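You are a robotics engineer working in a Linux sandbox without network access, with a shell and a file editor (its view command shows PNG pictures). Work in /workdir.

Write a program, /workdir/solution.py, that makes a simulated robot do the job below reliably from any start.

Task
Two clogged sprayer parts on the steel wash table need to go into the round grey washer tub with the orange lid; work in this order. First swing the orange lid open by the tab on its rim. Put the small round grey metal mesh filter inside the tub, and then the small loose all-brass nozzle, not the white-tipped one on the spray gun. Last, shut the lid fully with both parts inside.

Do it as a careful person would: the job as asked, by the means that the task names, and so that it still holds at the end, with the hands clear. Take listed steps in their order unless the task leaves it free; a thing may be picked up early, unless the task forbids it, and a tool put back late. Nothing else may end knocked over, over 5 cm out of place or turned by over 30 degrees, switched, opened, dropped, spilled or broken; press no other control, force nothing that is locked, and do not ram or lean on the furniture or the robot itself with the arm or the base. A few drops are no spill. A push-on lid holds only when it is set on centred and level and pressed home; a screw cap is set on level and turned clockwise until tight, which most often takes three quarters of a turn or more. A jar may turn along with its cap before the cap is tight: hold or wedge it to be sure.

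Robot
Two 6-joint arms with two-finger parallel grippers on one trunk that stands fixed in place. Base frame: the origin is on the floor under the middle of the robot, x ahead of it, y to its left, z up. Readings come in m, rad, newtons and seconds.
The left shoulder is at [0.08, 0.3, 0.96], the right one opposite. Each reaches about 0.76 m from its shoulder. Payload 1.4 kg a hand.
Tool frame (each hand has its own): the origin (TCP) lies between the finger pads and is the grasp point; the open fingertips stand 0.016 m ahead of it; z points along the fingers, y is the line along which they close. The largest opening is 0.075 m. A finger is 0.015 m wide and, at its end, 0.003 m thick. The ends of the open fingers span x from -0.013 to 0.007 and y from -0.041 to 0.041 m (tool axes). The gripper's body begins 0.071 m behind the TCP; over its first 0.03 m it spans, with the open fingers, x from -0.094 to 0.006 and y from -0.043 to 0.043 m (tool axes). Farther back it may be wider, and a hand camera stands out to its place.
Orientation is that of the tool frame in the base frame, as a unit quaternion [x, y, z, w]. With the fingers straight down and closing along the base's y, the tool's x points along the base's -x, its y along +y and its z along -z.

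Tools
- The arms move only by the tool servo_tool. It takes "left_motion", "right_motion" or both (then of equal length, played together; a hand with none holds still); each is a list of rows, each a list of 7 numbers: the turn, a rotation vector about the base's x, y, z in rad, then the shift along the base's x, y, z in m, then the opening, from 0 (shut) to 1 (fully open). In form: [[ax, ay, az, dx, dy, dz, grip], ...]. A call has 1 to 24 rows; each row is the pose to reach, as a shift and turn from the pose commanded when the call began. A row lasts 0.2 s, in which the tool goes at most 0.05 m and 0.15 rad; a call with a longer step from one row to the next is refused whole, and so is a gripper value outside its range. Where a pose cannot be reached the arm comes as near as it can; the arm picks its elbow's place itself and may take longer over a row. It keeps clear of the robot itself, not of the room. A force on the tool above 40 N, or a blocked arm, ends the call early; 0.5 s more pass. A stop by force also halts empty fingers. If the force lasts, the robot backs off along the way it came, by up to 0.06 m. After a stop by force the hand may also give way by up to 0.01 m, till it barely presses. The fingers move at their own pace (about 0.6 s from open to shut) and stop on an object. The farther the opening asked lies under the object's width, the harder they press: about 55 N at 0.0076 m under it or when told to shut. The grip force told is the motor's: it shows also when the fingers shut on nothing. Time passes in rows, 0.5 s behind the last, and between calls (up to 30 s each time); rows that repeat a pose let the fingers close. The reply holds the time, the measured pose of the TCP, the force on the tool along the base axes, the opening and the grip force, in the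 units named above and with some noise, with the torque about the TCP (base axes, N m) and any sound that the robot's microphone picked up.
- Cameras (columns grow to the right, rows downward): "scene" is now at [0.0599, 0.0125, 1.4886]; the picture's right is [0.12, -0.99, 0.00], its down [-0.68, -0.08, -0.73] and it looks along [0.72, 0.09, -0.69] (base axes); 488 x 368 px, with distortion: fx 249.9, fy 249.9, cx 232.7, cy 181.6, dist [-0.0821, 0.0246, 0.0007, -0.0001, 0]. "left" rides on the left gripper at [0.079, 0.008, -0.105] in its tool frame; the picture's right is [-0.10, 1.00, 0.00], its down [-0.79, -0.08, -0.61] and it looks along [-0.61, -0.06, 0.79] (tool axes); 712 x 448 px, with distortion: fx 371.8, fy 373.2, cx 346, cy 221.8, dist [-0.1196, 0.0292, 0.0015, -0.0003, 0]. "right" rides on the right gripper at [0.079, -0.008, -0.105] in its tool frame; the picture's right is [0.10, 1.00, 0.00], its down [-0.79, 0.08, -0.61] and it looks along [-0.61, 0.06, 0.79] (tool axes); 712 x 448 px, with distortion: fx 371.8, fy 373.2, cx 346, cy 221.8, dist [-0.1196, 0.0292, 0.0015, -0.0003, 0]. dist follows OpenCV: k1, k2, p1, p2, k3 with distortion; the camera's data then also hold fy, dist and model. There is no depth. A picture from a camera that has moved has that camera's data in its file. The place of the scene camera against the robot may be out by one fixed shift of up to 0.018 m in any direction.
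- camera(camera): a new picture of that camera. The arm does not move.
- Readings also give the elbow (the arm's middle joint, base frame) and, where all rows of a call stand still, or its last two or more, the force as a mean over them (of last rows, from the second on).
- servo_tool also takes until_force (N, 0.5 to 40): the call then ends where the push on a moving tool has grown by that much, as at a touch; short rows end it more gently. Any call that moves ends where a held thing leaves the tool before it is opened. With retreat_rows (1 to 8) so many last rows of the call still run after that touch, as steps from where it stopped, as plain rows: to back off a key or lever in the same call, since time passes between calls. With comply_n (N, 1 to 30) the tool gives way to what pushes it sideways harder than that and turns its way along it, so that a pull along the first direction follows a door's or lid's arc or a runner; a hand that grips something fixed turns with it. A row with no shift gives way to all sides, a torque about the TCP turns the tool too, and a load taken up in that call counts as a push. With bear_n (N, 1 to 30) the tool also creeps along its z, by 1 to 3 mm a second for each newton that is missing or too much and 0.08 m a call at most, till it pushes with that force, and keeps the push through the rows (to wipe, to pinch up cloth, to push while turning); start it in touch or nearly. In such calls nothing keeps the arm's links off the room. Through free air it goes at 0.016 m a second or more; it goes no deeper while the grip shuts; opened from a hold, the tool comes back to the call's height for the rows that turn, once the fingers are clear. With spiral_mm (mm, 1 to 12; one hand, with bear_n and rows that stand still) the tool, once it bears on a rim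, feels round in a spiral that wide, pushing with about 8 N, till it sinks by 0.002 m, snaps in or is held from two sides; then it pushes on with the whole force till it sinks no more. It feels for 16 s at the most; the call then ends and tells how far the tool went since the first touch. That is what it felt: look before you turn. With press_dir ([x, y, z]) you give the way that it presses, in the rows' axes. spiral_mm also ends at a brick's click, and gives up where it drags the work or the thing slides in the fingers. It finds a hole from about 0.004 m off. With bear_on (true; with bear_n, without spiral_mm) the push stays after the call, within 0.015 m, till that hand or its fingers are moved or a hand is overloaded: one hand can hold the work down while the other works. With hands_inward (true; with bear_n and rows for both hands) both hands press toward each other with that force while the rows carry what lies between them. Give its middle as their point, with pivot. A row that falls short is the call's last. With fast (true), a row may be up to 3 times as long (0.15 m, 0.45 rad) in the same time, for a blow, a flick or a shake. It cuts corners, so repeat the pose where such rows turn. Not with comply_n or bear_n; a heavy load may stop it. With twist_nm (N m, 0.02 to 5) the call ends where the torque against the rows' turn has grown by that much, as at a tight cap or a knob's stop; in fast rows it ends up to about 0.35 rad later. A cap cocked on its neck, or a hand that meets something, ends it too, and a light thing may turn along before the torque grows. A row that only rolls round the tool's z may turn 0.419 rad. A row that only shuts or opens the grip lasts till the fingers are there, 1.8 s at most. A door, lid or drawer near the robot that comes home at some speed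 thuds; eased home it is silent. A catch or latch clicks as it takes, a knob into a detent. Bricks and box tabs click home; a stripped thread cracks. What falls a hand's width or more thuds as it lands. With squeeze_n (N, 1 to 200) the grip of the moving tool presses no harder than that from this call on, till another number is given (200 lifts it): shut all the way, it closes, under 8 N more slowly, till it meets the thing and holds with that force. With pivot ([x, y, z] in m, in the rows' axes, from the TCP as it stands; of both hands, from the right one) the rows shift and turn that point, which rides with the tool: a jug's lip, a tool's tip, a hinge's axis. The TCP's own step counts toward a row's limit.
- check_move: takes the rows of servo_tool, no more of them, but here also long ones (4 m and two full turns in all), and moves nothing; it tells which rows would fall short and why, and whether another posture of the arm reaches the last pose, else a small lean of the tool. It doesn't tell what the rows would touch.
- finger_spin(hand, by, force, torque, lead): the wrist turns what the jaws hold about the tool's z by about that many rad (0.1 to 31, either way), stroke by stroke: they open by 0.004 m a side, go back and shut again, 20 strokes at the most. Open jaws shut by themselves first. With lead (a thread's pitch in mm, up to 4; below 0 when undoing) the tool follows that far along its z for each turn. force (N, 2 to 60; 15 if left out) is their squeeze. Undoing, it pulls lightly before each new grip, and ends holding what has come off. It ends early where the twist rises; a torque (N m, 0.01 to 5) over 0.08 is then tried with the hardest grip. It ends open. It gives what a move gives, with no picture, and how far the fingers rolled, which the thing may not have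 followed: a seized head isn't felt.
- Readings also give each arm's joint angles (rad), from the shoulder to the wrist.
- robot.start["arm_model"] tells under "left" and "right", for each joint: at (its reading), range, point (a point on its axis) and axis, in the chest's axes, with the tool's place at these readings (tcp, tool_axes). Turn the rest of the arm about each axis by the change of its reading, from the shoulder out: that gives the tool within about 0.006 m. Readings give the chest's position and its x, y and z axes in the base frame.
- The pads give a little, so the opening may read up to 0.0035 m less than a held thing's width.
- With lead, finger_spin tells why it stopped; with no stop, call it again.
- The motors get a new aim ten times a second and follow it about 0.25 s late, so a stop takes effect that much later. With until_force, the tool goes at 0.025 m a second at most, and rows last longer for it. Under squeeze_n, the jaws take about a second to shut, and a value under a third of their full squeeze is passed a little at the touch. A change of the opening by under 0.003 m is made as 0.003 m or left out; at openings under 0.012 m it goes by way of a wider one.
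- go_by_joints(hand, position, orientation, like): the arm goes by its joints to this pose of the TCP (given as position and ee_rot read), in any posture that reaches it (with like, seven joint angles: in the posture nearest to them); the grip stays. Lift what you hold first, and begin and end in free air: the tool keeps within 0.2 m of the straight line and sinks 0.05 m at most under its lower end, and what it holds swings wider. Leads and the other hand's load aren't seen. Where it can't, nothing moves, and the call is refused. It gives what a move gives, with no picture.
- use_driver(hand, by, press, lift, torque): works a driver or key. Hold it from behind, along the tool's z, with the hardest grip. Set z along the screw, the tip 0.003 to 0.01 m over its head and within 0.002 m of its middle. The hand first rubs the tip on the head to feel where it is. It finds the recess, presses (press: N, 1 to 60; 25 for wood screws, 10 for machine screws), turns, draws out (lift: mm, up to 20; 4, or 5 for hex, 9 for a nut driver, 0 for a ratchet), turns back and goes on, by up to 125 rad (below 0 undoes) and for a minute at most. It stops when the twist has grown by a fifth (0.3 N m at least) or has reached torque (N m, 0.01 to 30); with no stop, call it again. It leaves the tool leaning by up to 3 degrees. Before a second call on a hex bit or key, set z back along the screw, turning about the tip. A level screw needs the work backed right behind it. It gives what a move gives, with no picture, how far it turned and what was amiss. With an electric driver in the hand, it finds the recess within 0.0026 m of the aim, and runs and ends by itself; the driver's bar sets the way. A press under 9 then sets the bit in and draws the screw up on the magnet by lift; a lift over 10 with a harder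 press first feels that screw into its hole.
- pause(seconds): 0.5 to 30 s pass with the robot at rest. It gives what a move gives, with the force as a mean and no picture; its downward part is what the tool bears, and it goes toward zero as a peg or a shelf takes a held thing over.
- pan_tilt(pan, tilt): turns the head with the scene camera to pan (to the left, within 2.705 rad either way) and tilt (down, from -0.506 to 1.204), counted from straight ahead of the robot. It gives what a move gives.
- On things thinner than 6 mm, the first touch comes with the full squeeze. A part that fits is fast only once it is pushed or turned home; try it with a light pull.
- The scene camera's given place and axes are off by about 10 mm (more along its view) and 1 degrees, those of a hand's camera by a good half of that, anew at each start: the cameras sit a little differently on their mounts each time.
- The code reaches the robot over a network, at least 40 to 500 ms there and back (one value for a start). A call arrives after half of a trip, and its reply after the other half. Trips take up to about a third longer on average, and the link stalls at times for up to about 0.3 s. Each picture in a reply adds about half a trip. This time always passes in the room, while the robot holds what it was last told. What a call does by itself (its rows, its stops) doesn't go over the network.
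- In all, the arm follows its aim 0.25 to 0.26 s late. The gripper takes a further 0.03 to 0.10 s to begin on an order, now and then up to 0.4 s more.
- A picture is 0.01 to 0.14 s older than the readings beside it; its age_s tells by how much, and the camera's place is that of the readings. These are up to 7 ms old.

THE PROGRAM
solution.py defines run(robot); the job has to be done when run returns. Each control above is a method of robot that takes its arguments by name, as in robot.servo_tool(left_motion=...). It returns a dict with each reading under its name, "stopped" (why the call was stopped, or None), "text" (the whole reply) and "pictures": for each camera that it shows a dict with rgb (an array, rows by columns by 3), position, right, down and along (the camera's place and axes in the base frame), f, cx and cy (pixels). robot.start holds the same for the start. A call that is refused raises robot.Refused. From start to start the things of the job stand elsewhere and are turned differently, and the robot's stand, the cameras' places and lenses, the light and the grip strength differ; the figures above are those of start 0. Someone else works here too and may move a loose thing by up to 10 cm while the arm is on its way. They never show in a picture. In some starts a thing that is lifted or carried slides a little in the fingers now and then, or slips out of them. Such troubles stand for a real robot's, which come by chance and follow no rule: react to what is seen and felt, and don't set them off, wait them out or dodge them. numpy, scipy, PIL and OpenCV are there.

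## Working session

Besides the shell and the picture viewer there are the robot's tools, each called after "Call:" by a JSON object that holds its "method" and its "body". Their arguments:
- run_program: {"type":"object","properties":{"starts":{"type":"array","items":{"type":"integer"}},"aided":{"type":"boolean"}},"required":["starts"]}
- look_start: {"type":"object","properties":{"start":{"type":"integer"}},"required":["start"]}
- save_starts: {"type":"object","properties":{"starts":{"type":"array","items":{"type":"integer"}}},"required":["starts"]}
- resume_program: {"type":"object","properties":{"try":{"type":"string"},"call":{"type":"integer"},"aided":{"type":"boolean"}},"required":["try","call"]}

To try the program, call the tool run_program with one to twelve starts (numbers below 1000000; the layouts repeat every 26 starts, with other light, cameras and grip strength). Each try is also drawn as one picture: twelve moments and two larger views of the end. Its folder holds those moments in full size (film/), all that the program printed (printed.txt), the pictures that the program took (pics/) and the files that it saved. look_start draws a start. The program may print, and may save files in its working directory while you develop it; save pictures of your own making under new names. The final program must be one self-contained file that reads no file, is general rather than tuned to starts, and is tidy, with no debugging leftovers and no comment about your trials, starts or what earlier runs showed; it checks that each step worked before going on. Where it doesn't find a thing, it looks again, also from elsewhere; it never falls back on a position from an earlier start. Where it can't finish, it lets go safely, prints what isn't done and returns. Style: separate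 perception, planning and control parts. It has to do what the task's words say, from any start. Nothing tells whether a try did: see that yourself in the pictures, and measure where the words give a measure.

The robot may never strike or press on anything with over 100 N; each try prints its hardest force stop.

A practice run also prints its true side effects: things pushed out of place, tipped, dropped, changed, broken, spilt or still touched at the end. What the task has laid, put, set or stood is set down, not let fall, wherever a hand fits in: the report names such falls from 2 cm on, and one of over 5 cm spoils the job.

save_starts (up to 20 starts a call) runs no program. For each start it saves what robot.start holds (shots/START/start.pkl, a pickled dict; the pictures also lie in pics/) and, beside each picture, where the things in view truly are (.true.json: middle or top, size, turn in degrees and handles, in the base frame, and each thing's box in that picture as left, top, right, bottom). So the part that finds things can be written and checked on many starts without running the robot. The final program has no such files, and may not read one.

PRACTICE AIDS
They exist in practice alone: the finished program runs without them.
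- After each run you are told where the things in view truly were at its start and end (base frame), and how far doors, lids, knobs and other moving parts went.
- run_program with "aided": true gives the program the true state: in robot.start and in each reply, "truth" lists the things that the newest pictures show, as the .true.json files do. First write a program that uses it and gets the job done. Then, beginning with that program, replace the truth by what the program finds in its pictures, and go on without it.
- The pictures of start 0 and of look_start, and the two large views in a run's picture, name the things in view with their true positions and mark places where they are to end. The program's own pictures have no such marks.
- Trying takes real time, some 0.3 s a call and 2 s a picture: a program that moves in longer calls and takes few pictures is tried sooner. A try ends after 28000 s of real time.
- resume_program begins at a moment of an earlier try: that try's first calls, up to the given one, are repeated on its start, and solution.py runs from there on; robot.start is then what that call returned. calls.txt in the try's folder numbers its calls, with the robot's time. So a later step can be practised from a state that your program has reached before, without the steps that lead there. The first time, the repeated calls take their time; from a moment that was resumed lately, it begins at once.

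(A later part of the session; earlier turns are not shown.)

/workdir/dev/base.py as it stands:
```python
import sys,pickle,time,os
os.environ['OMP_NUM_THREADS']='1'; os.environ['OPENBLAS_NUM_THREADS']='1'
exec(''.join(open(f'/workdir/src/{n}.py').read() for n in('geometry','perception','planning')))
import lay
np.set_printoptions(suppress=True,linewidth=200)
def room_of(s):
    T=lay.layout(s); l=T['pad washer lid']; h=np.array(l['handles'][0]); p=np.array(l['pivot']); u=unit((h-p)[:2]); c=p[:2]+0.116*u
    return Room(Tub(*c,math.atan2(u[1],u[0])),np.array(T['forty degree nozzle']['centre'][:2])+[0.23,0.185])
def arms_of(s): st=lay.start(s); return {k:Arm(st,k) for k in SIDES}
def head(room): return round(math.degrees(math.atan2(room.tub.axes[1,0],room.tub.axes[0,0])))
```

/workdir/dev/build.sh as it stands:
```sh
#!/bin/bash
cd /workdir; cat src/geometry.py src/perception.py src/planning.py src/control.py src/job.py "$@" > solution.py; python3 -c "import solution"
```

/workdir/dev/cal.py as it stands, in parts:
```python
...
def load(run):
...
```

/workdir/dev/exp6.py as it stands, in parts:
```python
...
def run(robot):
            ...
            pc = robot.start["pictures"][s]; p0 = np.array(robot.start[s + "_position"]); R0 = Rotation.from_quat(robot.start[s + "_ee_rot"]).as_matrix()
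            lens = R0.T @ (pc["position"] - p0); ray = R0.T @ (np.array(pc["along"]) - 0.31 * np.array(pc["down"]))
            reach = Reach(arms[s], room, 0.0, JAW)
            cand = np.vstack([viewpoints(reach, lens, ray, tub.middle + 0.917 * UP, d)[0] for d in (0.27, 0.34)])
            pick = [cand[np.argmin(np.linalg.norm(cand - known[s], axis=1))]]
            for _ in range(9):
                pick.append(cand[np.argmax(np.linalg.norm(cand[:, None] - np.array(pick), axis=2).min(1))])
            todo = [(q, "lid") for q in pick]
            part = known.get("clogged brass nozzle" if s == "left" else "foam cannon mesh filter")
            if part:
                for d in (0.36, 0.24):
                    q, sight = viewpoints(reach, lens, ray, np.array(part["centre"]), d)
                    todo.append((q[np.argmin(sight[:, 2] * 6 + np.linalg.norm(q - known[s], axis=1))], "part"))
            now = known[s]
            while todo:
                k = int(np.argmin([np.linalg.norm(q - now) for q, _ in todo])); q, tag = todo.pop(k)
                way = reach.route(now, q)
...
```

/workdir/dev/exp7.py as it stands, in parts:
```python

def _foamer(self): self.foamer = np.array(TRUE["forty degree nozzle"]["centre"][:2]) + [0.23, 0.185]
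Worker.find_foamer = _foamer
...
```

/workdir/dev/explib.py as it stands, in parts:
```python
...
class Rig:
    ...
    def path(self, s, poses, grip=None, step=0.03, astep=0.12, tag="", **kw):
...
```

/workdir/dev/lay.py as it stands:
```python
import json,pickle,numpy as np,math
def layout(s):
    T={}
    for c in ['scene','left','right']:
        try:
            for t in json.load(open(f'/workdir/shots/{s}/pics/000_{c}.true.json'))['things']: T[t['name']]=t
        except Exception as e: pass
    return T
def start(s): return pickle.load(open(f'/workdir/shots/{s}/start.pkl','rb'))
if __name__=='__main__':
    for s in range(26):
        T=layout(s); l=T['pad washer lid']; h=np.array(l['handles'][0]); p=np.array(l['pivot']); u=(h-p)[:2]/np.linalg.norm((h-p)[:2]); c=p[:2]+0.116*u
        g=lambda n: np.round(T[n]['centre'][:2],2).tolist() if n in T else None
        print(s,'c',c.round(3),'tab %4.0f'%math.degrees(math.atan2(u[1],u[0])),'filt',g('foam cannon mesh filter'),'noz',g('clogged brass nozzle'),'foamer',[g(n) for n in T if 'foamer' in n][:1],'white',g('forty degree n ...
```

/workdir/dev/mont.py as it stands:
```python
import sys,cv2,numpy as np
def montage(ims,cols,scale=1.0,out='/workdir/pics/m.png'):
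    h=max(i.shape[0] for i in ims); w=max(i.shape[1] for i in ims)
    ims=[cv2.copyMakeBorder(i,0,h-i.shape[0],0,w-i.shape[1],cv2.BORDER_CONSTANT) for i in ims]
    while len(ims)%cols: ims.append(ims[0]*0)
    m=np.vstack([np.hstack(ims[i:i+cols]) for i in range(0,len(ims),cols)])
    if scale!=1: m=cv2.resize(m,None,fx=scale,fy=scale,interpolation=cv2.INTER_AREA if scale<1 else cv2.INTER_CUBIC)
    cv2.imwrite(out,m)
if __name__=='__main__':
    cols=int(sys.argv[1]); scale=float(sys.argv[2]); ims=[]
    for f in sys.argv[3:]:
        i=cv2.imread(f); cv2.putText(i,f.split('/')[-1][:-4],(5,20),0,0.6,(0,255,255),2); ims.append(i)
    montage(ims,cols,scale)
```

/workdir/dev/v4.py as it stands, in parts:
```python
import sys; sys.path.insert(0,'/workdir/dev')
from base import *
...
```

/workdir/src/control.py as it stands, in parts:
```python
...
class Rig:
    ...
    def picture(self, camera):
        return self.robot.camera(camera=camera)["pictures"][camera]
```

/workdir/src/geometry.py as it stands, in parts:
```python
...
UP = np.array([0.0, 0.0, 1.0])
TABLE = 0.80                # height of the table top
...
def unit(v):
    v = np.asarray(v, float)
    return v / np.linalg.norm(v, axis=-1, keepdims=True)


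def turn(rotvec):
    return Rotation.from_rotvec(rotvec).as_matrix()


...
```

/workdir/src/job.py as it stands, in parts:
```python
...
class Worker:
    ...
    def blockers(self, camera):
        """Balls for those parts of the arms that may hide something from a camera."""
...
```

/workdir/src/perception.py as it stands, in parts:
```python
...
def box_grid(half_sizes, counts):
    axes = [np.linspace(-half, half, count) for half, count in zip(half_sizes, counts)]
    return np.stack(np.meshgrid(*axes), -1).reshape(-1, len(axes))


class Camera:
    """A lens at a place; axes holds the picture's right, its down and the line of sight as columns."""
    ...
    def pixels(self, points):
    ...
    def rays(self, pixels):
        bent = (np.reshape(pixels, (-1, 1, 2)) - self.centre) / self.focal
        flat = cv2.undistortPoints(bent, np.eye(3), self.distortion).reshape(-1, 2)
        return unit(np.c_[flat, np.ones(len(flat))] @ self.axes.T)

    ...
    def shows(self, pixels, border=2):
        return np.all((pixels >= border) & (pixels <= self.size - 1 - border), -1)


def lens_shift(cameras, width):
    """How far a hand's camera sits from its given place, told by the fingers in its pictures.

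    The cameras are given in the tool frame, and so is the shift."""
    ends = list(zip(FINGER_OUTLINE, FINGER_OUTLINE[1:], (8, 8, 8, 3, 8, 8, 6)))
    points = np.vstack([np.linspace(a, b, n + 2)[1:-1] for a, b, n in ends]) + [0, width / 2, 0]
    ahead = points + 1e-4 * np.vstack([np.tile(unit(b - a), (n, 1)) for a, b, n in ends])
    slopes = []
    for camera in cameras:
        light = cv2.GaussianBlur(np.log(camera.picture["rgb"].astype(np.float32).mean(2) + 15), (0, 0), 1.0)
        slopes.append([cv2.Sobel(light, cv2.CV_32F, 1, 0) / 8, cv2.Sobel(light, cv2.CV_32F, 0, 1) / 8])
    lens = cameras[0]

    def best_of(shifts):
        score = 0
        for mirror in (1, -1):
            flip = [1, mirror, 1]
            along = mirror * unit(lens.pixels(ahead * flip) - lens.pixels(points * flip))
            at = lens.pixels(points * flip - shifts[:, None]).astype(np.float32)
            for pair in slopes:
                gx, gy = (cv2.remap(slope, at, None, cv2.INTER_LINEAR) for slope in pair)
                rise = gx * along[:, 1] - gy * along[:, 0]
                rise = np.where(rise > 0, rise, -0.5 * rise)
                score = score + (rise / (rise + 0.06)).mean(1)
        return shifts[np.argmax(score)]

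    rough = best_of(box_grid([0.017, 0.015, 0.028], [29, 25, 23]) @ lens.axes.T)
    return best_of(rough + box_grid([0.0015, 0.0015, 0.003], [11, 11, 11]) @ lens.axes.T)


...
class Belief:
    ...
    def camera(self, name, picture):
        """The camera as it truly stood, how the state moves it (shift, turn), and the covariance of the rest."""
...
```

```bash
cd /workdir && cat > dev/v5.py <<'EOF'
import sys,json; sys.path.insert(0,'/workdir/dev')
from base import *
from mont import montage
ims=[]
for name in('foam cannon mesh filter','clogged brass nozzle'):
  for s in range(26):
    for c in ('left','right'):
        for t in json.load(open(f'/workdir/shots/{s}/pics/000_{c}.true.json'))['things']:
            if t['name']==name and 'box' in t:
                l,tp,r,b=t['box']; cx,cy=(l+r)//2,(tp+b)//2
                im=cv2.copyMakeBorder(cv2.imread(f'/workdir/shots/{s}/pics/000_{c}.png'),200,200,200,200,0)[cy+200-60:cy+200+60,cx+200-60:cx+200+60]
                im=cv2.resize(im,None,fx=1.6,fy=1.6,interpolation=cv2.INTER_CUBIC); cv2.putText(im,str(s),(2,14),0,0.5,(0,255,255)); ims.append(im)
montage(ims,9)
EOF
python3 dev/v5.py
```

```text
(no output)
```

View /workdir/pics/m.png

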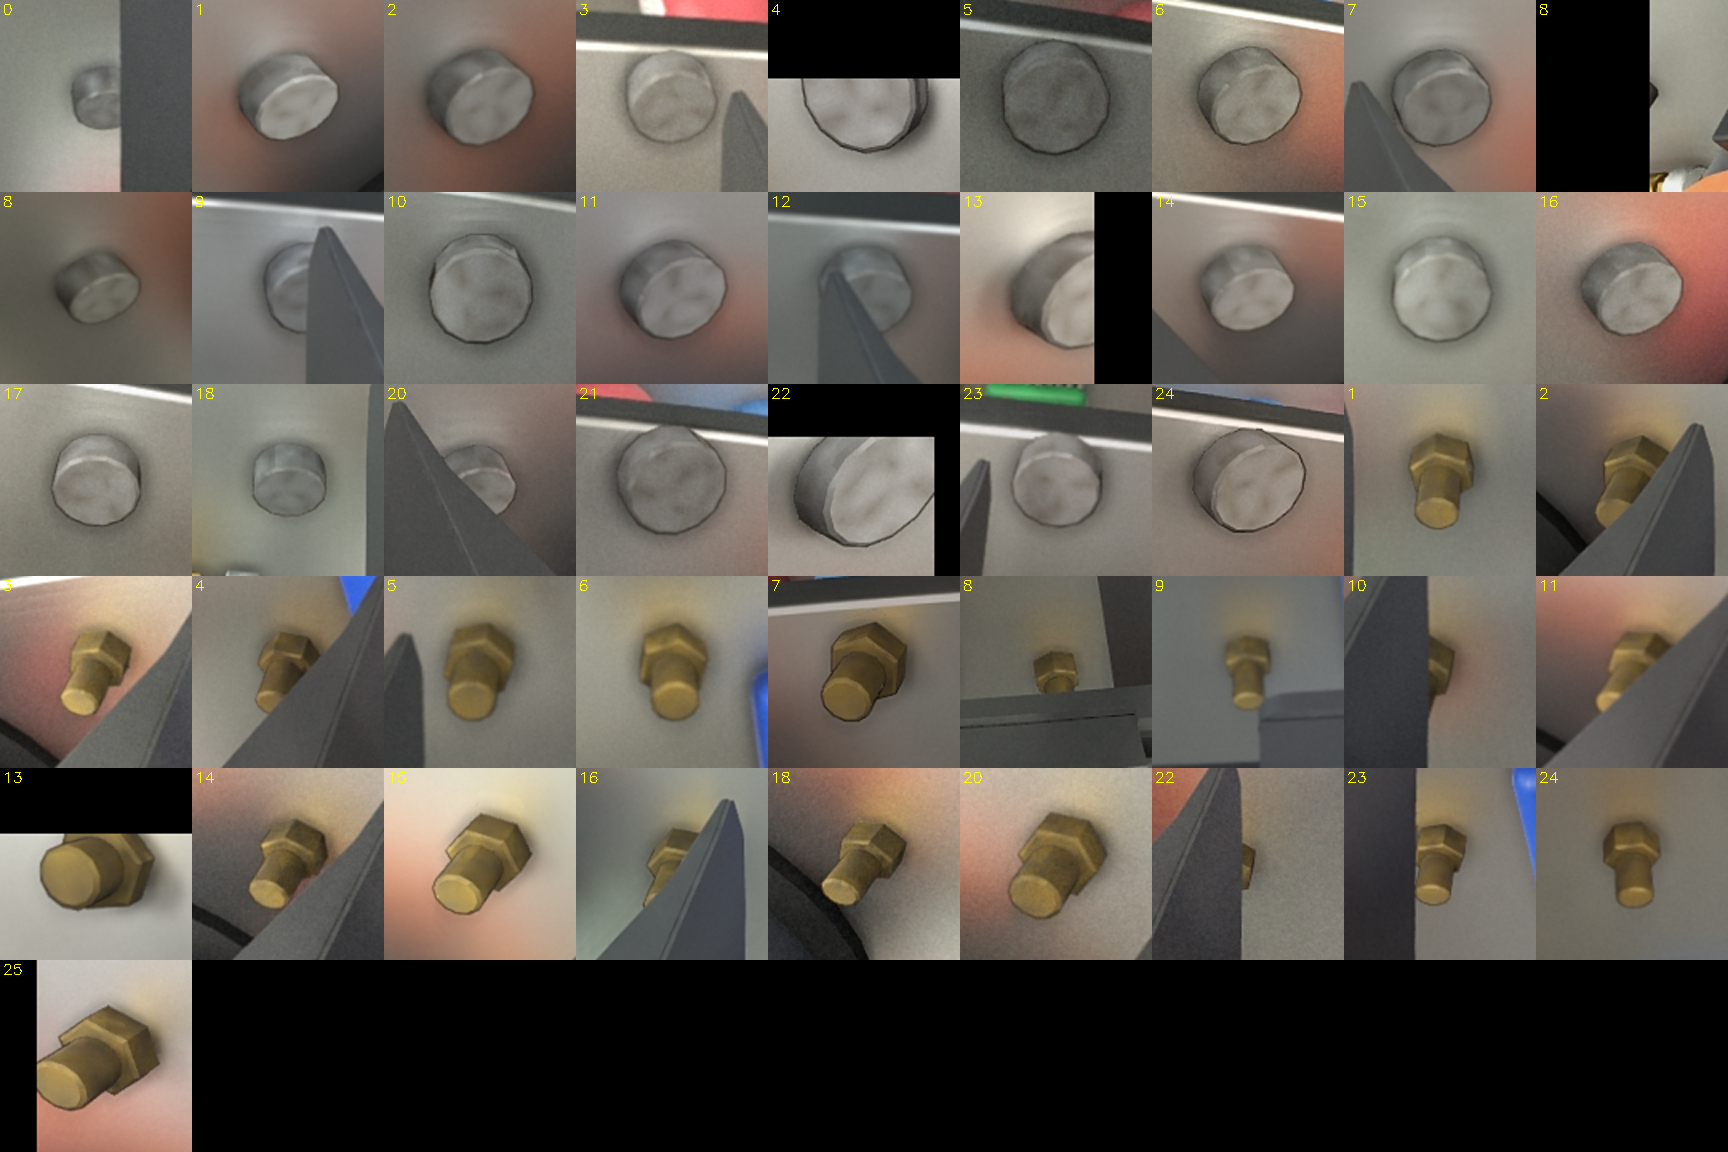

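```bash
cd /workdir && cat >> src/geometry.py <<'EOF'


def prism(radius, low, high, corners=12):
    bearing = np.arange(corners) * 2 * np.pi / corners
    return np.vstack([np.c_[radius * np.cos(bearing), radius * np.sin(bearing), 0 * bearing + z] for z in (low, high)])


class Part:
    """A small round part, made of convex pieces about its middle; z is its axis."""

    def __init__(self, name, pieces, brass, side):
        self.name, self.pieces, self.brass, self.side = name, pieces, brass, side
        self.radius = max(np.hypot(*piece[:, :2].T).max() for piece in pieces)
        self.height = 2 * max(piece[:, 2].max() for piece in pieces)
        yaws = np.arange(0, np.pi * len(pieces), np.pi / 8)
        self.stances = [np.eye(3)] + [turn(UP * yaw) @ turn([0, np.pi / 2, 0]) for yaw in yaws]

    def half_height(self, stance):
        return self.height / 2 if stance[2, 2] > 0.7 else 0.94 * self.radius


FILTER = Part("mesh filter", [prism(0.0158, -0.008, 0.008)], brass=False, side="right")
NOZZLE = Part("brass nozzle", [prism(0.0122, -0.017, -0.005), prism(0.008, -0.005, 0.017)], brass=True, side="left")
EOF
cat > src/parts.py <<'EOF'


class Sighting:
    """A part as one picture shows it: its middle, the turn of its axes, and how well it fits."""

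    def __init__(self, middle, stance, score, eye):
        self.middle, self.stance, self.score, self.eye = middle, stance, score, eye


class PartFinder:
    """Lays a part's silhouette on a picture: it has a dark rim, its own colour inside, and smooth ground round it."""

    POINTS = 36

    def __init__(self, camera, part, blockers):
        self.camera, self.part = camera, part
        r, g, b = np.moveaxis(np.log(camera.picture["rgb"].astype(np.float32) + 12), -1, 0)
        covered = np.zeros(r.shape, np.float32)
        depths = (blockers[:, :3] - camera.place) @ camera.axes[:, 2]
        for (u, v), radius, depth in zip(camera.pixels(blockers[:, :3]), blockers[:, 3], depths):
            if depth > 0.02:
                cv2.circle(covered, (int(u), int(v)), int(radius * camera.focal[0] / depth), 1.0, -1)
        self.layers = np.dstack([(r + g + b) / 3, (r + g) / 2 - b, r - g, covered])
        self.blurred = {}

    def silhouette(self, middle, stance):
        """Points along the silhouette, as pixels from the middle's, and their outward normals."""
        centre = self.camera.pixels(middle)
        pieces = [self.camera.pixels(piece @ stance.T + middle) - centre for piece in self.part.pieces]
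        zoom = 60 / max(np.abs(piece).max() for piece in pieces)
        mask = np.zeros((129, 129), np.uint8)
        for piece in pieces:
            cv2.fillConvexPoly(mask, cv2.convexHull(np.round(piece * zoom + 64).astype(np.int32)), 1)
        rim = max(cv2.findContours(mask, cv2.RETR_EXTERNAL, cv2.CHAIN_APPROX_NONE)[0], key=len)[:, 0] - 64.0
        marks = np.arange(self.POINTS) * len(rim) // self.POINTS
        along = unit(rim[(marks + 4) % len(rim)] - rim[marks - 4])
        return rim[marks] / zoom, along[:, ::-1] * [-1, 1]

    def scores(self, centres, rim, normals, reach):
        """The fit, up to about 1, of a silhouette at these pixels; the rim is probed reach pixels to each side."""
        blur = round(reach * 1.6) / 4
        if blur not in self.blurred:
            self.blurred[blur] = cv2.GaussianBlur(self.layers, (0, 0), blur)
        probes = np.vstack([rim + k * reach * normals for k in (-1, 0, 1, 2.2)] + [0.4 * rim])
        values = cv2.remap(self.blurred[blur], (centres[:, None] + probes).astype(np.float32), None,
                           cv2.INTER_LINEAR, borderValue=(0, 0, 0, 1))
        inner, on, outer, ground, core = np.split(values, 5, axis=1)
        seen = np.maximum(inner[..., 3], ground[..., 3]) < 0.05

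        def mean(x, scale):
            return np.sum(seen * x / (np.abs(x) + scale), 1) / np.maximum(seen.sum(1), 0.75 * self.POINTS)
        valley = (inner + outer)[..., 0] / 2 - on[..., 0]
        rough = np.maximum(np.abs(ground - outer)[..., 0] - 0.08, 0) + np.maximum(np.abs(ground - outer)[..., 1] - 0.08, 0)
        if self.part.brass:
            edge = mean((inner - outer)[..., 1] + valley, 0.15)
            odd = np.maximum(0.4 - core[..., 1], 0) + np.maximum(np.abs(core[..., 2] - 0.18) - 0.14, 0)
        else:
            edge = mean(valley, 0.03)
            odd = np.maximum(np.abs(core[..., 1] - 0.04) - 0.17, 0) + np.maximum(np.abs(core[..., 2]) - 0.15, 0)
        return edge - 0.5 * mean(rough, 0.2) - mean(odd, 0.1)

    def size(self, middle):
        """The part's radius in pixels."""
        return self.part.radius * self.camera.focal[0] / ((middle - self.camera.place) @ self.camera.axes[:, 2])

    def search(self, cells, floor, stances, count=3):
        """The best sightings in square cells, 0.04 m wide, of a level floor."""
        found = []
        for stance in stances:
            middles = np.c_[cells, np.full(len(cells), floor + self.part.half_height(stance))]
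            for middle in middles[self.camera.shows(self.camera.pixels(middles), -30)]:
                size = self.size(middle)
                if 2.5 < size < 80:
                    spots = middle + CELL
                    scores = self.scores(self.camera.pixels(spots), *self.silhouette(middle, stance), max(1.3, 0.2 * size))
                    found.append(Sighting(spots[np.argmax(scores)], stance, scores.max(), self.camera.place))
        best = sorted(found, key=lambda sighting: -sighting.score)[:3 * count]
        best = sorted(map(self.refine, best), key=lambda sighting: -sighting.score)
        return [s for k, s in enumerate(best) if all(np.linalg.norm(s.middle - o.middle) > 0.025 for o in best[:k])][:count]

    def refine(self, sighting):
        """Fits place and, by the silhouette's size, distance."""
        middle, stance, eye = sighting.middle, sighting.stance, self.camera.place
        size = self.size(middle)
        for reach, span, stretch in ((0.15, 0.2, 0.08), (0.08, 0.06, 0.025)):
            rim, normals = self.silhouette(middle, stance)
            centres = self.camera.pixels(middle) + box_grid([max(span * size, 0.7)] * 2, [13, 13])
            scales = 1 + np.linspace(-stretch, stretch, 9 if size > 10 else 1) * (size > 10)
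            table = np.array([self.scores(centres, rim * scale - 0.6 * normals, normals, max(1.3, reach * size)) for scale in scales])
            k, j = np.unravel_index(np.argmax(table), table.shape)
            middle = eye + self.camera.rays(centres[j])[0] * np.linalg.norm(middle - eye) / scales[k]
        return Sighting(middle, stance, table.max(), eye)


CELL = box_grid([0.02, 0.02, 0], [21, 21, 1])
EOF
sed -i "s/('geometry','perception','planning')/('geometry','perception','parts','planning')/" dev/base.py
sed -i "s#src/perception.py#src/perception.py src/parts.py#" dev/build.sh
cat > dev/t_part.py <<'EOF'
import sys,json; sys.path.insert(0,'/workdir/dev')
from base import *
from mont import montage
NAME={FILTER:'foam cannon mesh filter',NOZZLE:'clogged brass nozzle'}
def show(F,S,half=50,out=150):
    cam=F.camera; c=cam.pixels(S.middle); half=int(max(12,F.size(S.middle)*2.2)); k=out/(2*half)
    M=np.array([[k,0,out/2-k*c[0]],[0,k,out/2-k*c[1]]]); im=cv2.warpAffine(cam.picture['rgb'][...,::-1],M,(out,out),flags=cv2.INTER_CUBIC)
    for p in F.silhouette(S.middle,S.stance)[0]*k+out/2: cv2.circle(im,(int(p[0]*4),int(p[1]*4)),3,(0,0,255),-1,cv2.LINE_AA,2)
    return im
def cells(x0,x1,y0,y1): return np.array([(x,y) for x in np.arange(x0,x1,.04) for y in np.arange(y0,y1,.04)])
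if __name__=='__main__':
  ims=[]; part=FILTER if sys.argv[1]=='f' else NOZZLE; cams=sys.argv[2].split(',')
  for s in map(int,sys.argv[3:]):
    st=lay.start(s); arms=arms_of(s)
    for c in cams:
        T={t['name']:t for t in json.load(open(f'/workdir/shots/{s}/pics/000_{c}.true.json'))['things']}
        t=T.get(NAME[part]); cam=Camera(st['pictures'][c]); t0=time.time()
        F=PartFinder(cam,part,np.zeros((0,4))); R=F.search(cells(0.3,0.74,-0.5,0.5),TABLE,part.stances[:1])
        b=np.array(t['box']) if t and 'box' in t else None; out='%2d %s %s'%(s,c[0],'vis' if b is not None else '---')
        for k,S in enumerate(R):
            p=cam.pixels(S.middle); hit=b is not None and np.abs(p-(b[:2]+b[2:])/2).max()<0.25*(b[2]-b[0])+2
            out+=' | %s %.2f'%('HIT' if hit else '   ',S.score)
            if k<2: im=show(F,S); cv2.putText(im,'%d %s%.2f'%(s,'H' if hit else '',S.score),(2,14),0,0.5,(0,255,255)); ims.append(im)
        print(out,'%.1fs'%(time.time()-t0))
  montage(ims,12)
EOF
cd dev; python3 t_part.py f right $(seq 0 25)
```

```text
 0 r vis | HIT 0.35 |     0.28 |     0.26 0.9s
 1 r vis | HIT 0.72 |     0.30 |     0.28 0.9s
 2 r vis | HIT 0.68 |     0.33 |     0.29 0.9s
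 3 r vis | HIT 0.56 |     0.33 |     0.30 0.9s
 4 r vis | HIT 0.56 |     0.35 |     0.26 0.9s
 5 r vis | HIT 0.76 |     0.37 |     0.31 0.8s
 6 r vis | HIT 0.76 |     0.32 |     0.32 0.9s
 7 r vis | HIT 0.70 |     0.35 |     0.30 0.9s
 8 r vis | HIT 0.65 |     0.37 |     0.28 0.8s
 9 r vis | HIT 0.38 |     0.33 |     0.27 0.9s
10 r vis | HIT 0.80 |     0.32 |     0.28 0.9s
11 r vis | HIT 0.71 |     0.28 |     0.27 0.9s
12 r vis | HIT 0.50 |     0.43 |     0.32 0.9s
13 r vis | HIT 0.50 |     0.30 |     0.27 1.0s
14 r vis | HIT 0.69 |     0.31 |     0.27 0.9s
15 r vis | HIT 0.72 |     0.31 |     0.28 1.0s
16 r vis | HIT 0.70 |     0.33 |     0.32 1.0s
17 r vis | HIT 0.78 |     0.37 |     0.36 1.0s
18 r vis | HIT 0.67 |     0.30 |     0.24 1.0s
19 r --- |     0.34 |     0.32 |     0.30 0.9s
20 r vis | HIT 0.45 |     0.30 |     0.28 0.9s
21 r vis | HIT 0.56 |     0.28 |     0.28 0.9s
22 r vis | HIT 0.52 |     0.26 |     0.24 0.9s
23 r vis | HIT 0.55 |     0.37 |     0.31 0.9s
24 r vis | HIT 0.69 |     0.29 |     0.26 0.9s
25 r --- |     0.32 |     0.28 |     0.27 0.9s
```

View /workdir/pics/m.png

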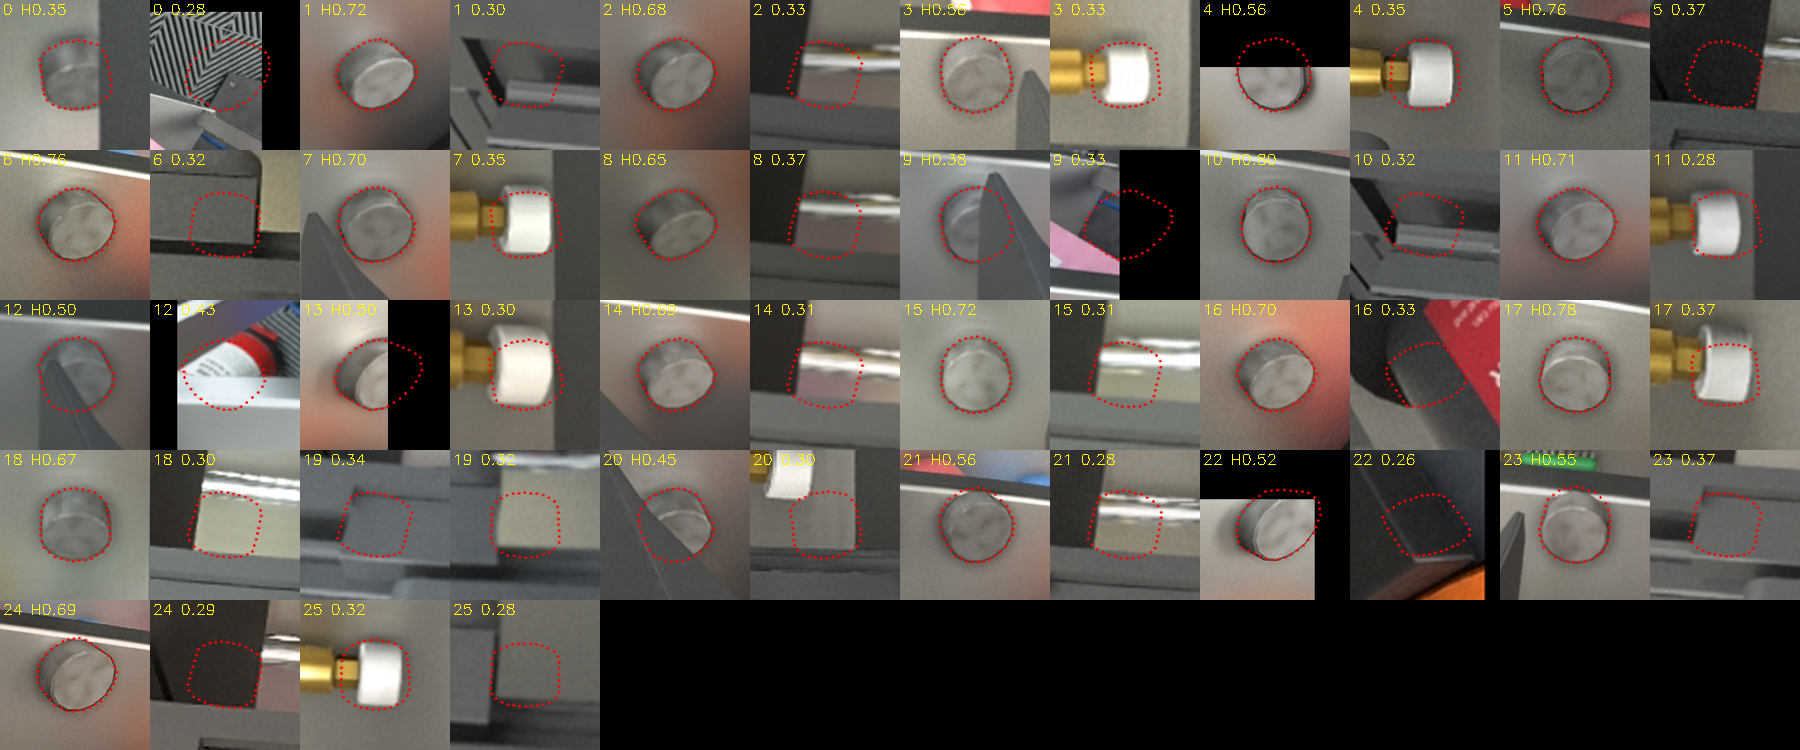

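```bash
cd /workdir/dev; python3 t_part.py f scene $(seq 0 25) > /tmp/a; cp ../pics/m.png ../pics/m1.png; python3 t_part.py n scene $(seq 0 25) > /tmp/b;  cp ../pics/m.png ../pics/m2.png; python3 t_part.py n left $(seq 0 25) > /tmp/c; paste /tmp/a /tmp/b /tmp/c | sed 's/ [0-9.]*s//g'; python3 -c "
import cv2,numpy as np
cv2.imwrite('../pics/m.png',np.vstack([cv2.imread('../pics/m1.png')[:600],cv2.imread('../pics/m.png')[:600]]))"
```

```text
 0 --- |     0.60 |     0.57 |     0.53	 0 --- |     0.66 |     0.50 |     0.47	 0 l --- |     0.00 |     0.00 |     0.00
 1 --- |     0.56 |     0.54 |     0.48	 1 --- |     0.67 |     0.52 |     0.48	 1 l vis | HIT 0.50 |     0.00 |     0.00
 2 --- |     0.70 |     0.50 |     0.48	 2 --- |     0.59 |     0.52 |     0.46	 2 l vis | HIT 0.31 |     0.00 |     0.00
 3 --- |     0.69 |     0.59 |     0.57	 3 --- |     0.67 |     0.48 |     0.45	 3 l vis | HIT 0.51 |     0.17 |     0.13
 4 vis |     0.60 |     0.56 | HIT 0.52	 4 --- |     0.66 |     0.55 |     0.41	 4 l vis |     0.23 | HIT 0.23 |     0.00
 5 vis |     0.73 |     0.50 |     0.49	 5 --- |     0.66 |     0.47 |     0.44	 5 l vis | HIT 0.51 |     0.00 |     0.00
 6 vis |     0.68 | HIT 0.54 |     0.48	 6 --- |     0.49 |     0.45 |     0.42	 6 l vis | HIT 0.51 |     0.00 |     0.00
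 7 --- |     0.72 |     0.56 |     0.55	 7 --- |     0.65 |     0.53 |     0.49	 7 l vis | HIT 0.55 | HIT 0.22 |     0.17
 8 vis |     0.48 |     0.41 | HIT 0.41	 8 --- |     0.58 |     0.57 |     0.53	 8 l vis |     0.30 | HIT 0.17 |     0.09
 9 --- |     0.70 |     0.69 |     0.58	 9 --- |     0.64 |     0.48 |     0.48	 9 l vis | HIT 0.50 |     0.20 |     0.19
10 vis |     0.68 | HIT 0.53 |     0.43	10 --- |     0.68 |     0.52 |     0.41	10 l vis |     0.00 |     0.00 |     0.00
11 vis |     0.70 | HIT 0.61 |     0.52	11 --- |     0.69 |     0.51 |     0.46	11 l vis |     0.26 | HIT 0.25 |     0.14
12 --- |     0.60 |     0.55 |     0.42	12 --- |     0.55 |     0.49 |     0.46	12 l --- |     0.00 |     0.00 |     0.00
13 vis |     0.66 |     0.55 | HIT 0.53	13 vis | HIT 0.67 |     0.43 |     0.40	13 l vis | HIT 0.56 |     0.20 |     0.00
14 --- |     0.70 |     0.59 |     0.53	14 --- |     0.63 |     0.51 |     0.50	14 l vis | HIT 0.45 |     0.23 |     0.14
15 --- |     0.68 |     0.59 |     0.53	15 --- |     0.64 |     0.47 |     0.46	15 l vis | HIT 0.45 |     0.12 |     0.00
16 --- |     0.53 |     0.48 |     0.48	16 --- |     0.59 |     0.45 |     0.39	16 l vis |     0.20 |     0.00 |     0.00
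17 --- |     0.68 |     0.58 |     0.58	17 --- |     0.66 |     0.47 |     0.46	17 l --- |     0.00 |     0.00 |     0.00
18 --- |     0.75 |     0.55 |     0.54	18 --- |     0.65 |     0.36 |     0.32	18 l vis | HIT 0.52 |     0.18 |     0.00
19 --- |     0.57 |     0.55 |     0.48	19 --- |     0.67 |     0.53 |     0.48	19 l --- |     0.00 |     0.00 |     0.00
20 --- |     0.64 |     0.64 |     0.57	20 --- |     0.67 |     0.44 |     0.44	20 l vis | HIT 0.50 |     0.14 |     0.00
21 --- |     0.58 |     0.51 |     0.44	21 --- |     0.68 |     0.49 |     0.47	21 l --- |     0.13 |     0.00 |     0.00
22 --- |     0.59 |     0.55 |     0.54	22 --- |     0.66 |     0.52 |     0.43	22 l vis |     0.00 |     0.00 |     0.00
23 vis |     0.58 |     0.58 |     0.57	23 --- |     0.56 |     0.52 |     0.48	23 l vis | HIT 0.47 |     0.26 |     0.00
24 vis |     0.59 |     0.49 |     0.39	24 --- |     0.51 |     0.49 |     0.45	24 l vis | HIT 0.52 |     0.00 |     0.00
25 --- |     0.70 |     0.57 |     0.50	25 --- |     0.66 |     0.47 |     0.38	25 l vis | HIT 0.41 |     0.26 |     0.00
```

View /workdir/pics/m.png

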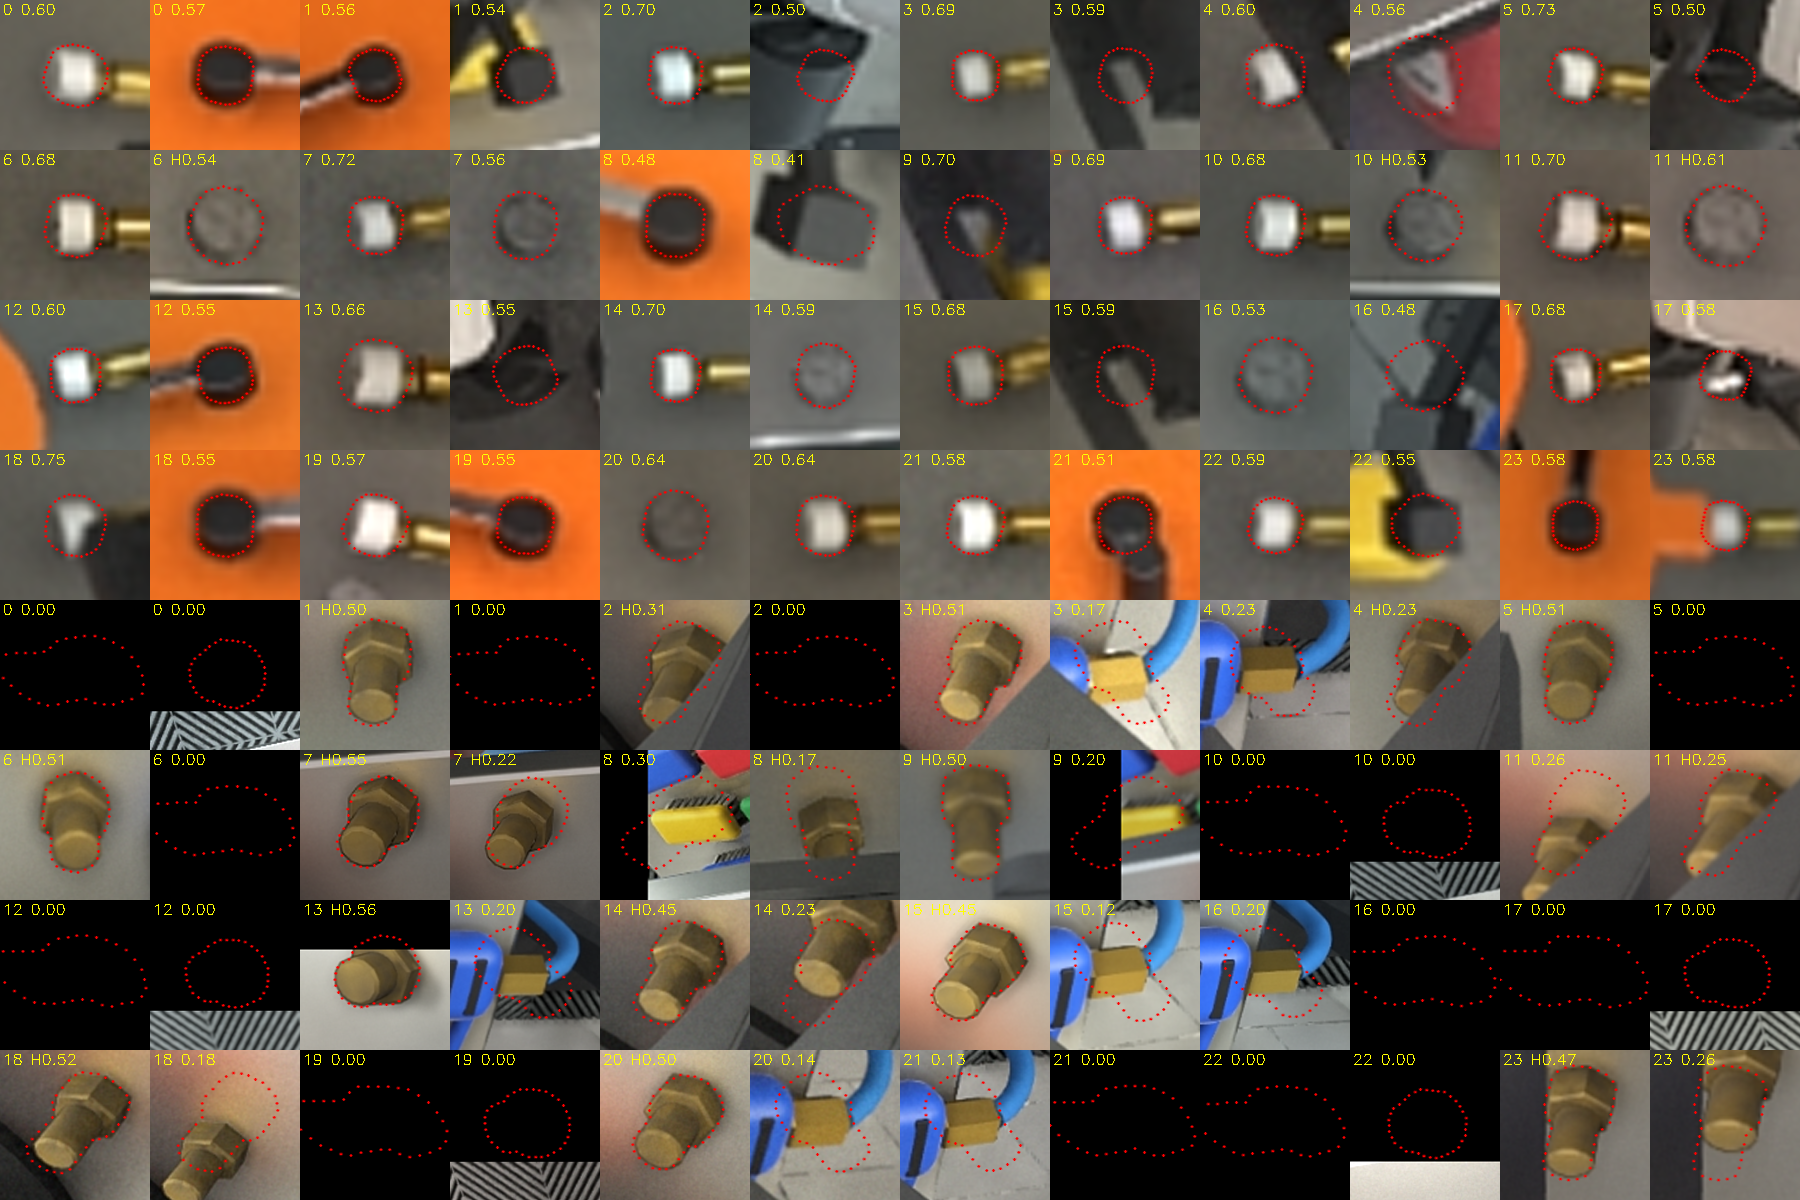

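```bash
cd /workdir/dev; cat > t_col.py <<'EOF'
from t_part import *
def stats(F,S):
    rim,n=F.silhouette(S.middle,S.stance); c=F.camera.pixels(S.middle); size=F.size(S.middle); reach=max(1.3,0.08*size)
    L=cv2.GaussianBlur(F.layers,(0,0),0.6); g=lambda P: cv2.remap(L,(c+P)[None].astype(np.float32),None,cv2.INTER_LINEAR)[0]
    core,gr,out=g(0.4*rim),g(rim+2.2*reach*n),g(rim+reach*n)
    return np.r_[np.median(core,0)[:3],np.median(core-gr,0)[:3],np.median(np.abs(gr-out),0)[:2]]
for part,cams in((FILTER,('right','scene')),(NOZZLE,('left','scene'))):
  for c in cams:
    A=[];sc=[]
    for s in range(26):
        T=lay.layout(s); t=T.get(NAME[part]); st=lay.start(s)
        if not t: continue
        cam=Camera(st['pictures'][c]); F=PartFinder(cam,part,np.zeros((0,4))); x,y=t['centre'][:2]
        R=F.search(cells(x-.02,x+.03,y-.02,y+.03),TABLE,part.stances[:1])
        if R and R[0].score>0.42: A.append(stats(F,R[0])); sc.append(R[0].score)
    A=np.array(A); print(part.name,c,len(A),np.sort(sc).round(2)); print(np.percentile(A,[0,10,50,90,100],axis=0).round(2))
ims=[]
for s in range(26):
    T=lay.layout(s); x,y=T['forty degree nozzle']['centre'][:2]; st=lay.start(s); cam=Camera(st['pictures']['right'])
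    for part in(NOZZLE,FILTER):
        F=PartFinder(cam,part,np.zeros((0,4))); R=F.search(cells(x-.04,x+.05,y-.06,y+.03),TABLE,part.stances)
        if R and R[0].score>0.25: S=R[0]; im=show(F,S); cv2.putText(im,'%d %s %.2f'%(s,part.name[0],S.score),(2,14),0,0.5,(0,255,255)); ims.append(im); print(part.name[0],stats(F,S).round(2)[:4],end='')
montage(ims,12)
EOF
python3 t_col.py
```

```text
mesh filter right 22 [0.45 0.45 0.49 0.49 0.53 0.55 0.56 0.56 0.65 0.66 0.68 0.69 0.69 0.7  0.7  0.71 0.72 0.73 0.76 0.78 0.78 0.8 ]
[[ 4.65 -0.01 -0.04 -0.06 -0.18 -0.23  0.03  0.  ]
 [ 4.74  0.04 -0.   -0.02 -0.07 -0.11  0.03  0.  ]
 [ 4.97  0.07  0.03  0.1  -0.01 -0.    0.07  0.  ]
 [ 5.03  0.09  0.04  0.29  0.    0.01  0.08  0.01]
 [ 5.09  0.11  0.07  0.38  0.01  0.01  0.09  0.01]]
mesh filter scene 13 [0.48 0.5  0.51 0.53 0.53 0.54 0.54 0.56 0.57 0.59 0.61 0.64 0.67]
[[ 4.55 -0.01 -0.05 -0.18 -0.03 -0.01  0.03  0.  ]
 [ 4.59 -0.01 -0.01 -0.09 -0.03 -0.    0.03  0.  ]
 [ 4.74  0.06  0.03  0.02 -0.01  0.    0.04  0.  ]
 [ 4.88  0.12  0.07  0.11  0.    0.01  0.04  0.01]
 [ 4.96  0.13  0.08  0.13  0.    0.02  0.06  0.01]]
brass nozzle left 13 [0.45 0.45 0.47 0.5  0.5  0.5  0.51 0.51 0.51 0.52 0.52 0.55 0.55]
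[[ 4.24  0.43  0.13 -0.55  0.22 -0.11  0.02  0.  ]
 [ 4.4   0.45  0.14 -0.47  0.29  0.02  0.06  0.01]
 [ 4.49  0.51  0.15 -0.34  0.38  0.1   0.07  0.02]
 [ 4.65  0.56  0.18 -0.22  0.42  0.14  0.1   0.03]
 [ 4.68  0.56  0.19 -0.22  0.45  0.14  0.12  0.04]]
brass nozzle scene 19 [0.56 0.59 0.59 0.59 0.63 0.64 0.64 0.64 0.65 0.66 0.66 0.66 0.66 0.67 0.67 0.67 0.68 0.68 0.69]
[[ 4.14  0.38  0.06 -0.51  0.35  0.09  0.03  0.03]
 [ 4.16  0.4   0.1  -0.41  0.36  0.11  0.04  0.03]
 [ 4.24  0.46  0.14 -0.37  0.39  0.12  0.05  0.03]
 [ 4.32  0.52  0.18 -0.31  0.43  0.13  0.05  0.04]
 [ 4.36  0.56  0.23 -0.22  0.44  0.14  0.06  0.08]]
m [ 4.9   0.05 -0.01  0.09]b [4.6  0.73 0.17 0.16]m [4.94 0.17 0.04 0.36]b [5.09 0.79 0.2  0.14]m [5.58 0.   0.   0.51]b [4.73 0.76 0.2  0.08]m [5.4  0.03 0.01 0.74]b [4.59 0.76 0.16 0.12]m [ 4.47  0.07 -0.01  0.04]b [4.64 0.8  0.18 0.17]m [4.74 0.13 0.02 0.3 ]b [4.68 0.78 0.19 0.02]m [5.53 0.05 0.   0.85]m [ 4.18  0.05 -0.01 -0.07]b [4.81 0.73 0.17 0.22]b [4.68 0.76 0.16 0.15]m [ 4.54  0.08  0.01 -0.05]b [4.56 0.74 0.19 0.  ]m [ 5.44  0.01 -0.01  0.82]b [4.86 0.69 0.13 0.22]m [ 4.69  0.01 -0.04  0.01]b [4.64 0.82 0.22 0.09]m [5.5  0.07 0.03 0.75]b [4.93 0.78 0.2  0.18]m [4.73 0.09 0.03 0.  ]b [4.78 0.79 0.16 0.01]m [ 5.58  0.   -0.    0.67]b [4.69 0.79 0.2  0.02]m [5.52 0.05 0.   0.78]b [4.79 0.8  0.19 0.09]m [5.33 0.04 0.   0.56]b [ 4.94  0.75  0.14 -0.01]m [5.59 0.   0.   0.67]b [4.95 0.68 0.14 0.32]m [ 4.8   0.01 -0.03  0.28]b [ 4.57  0.78  0.2  -0.04]m [5.51 0.04 0.01 0.7 ]b [ 4.63  0.79  0.2  -0.  ]m [5.5  0.04 0.01 0.76]b [4.75 0.75 0.18 0.29]m [4.84 0.07 0.01 0.05]b [4.74 0.78 0.21 0.15]m [5.46 0.03 0.01 0.73]m [4.78 0.13 0.06 0.01]b [5.05 0.65 0.15 0.39]m [5.58 0.01 0.   0.81]
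```

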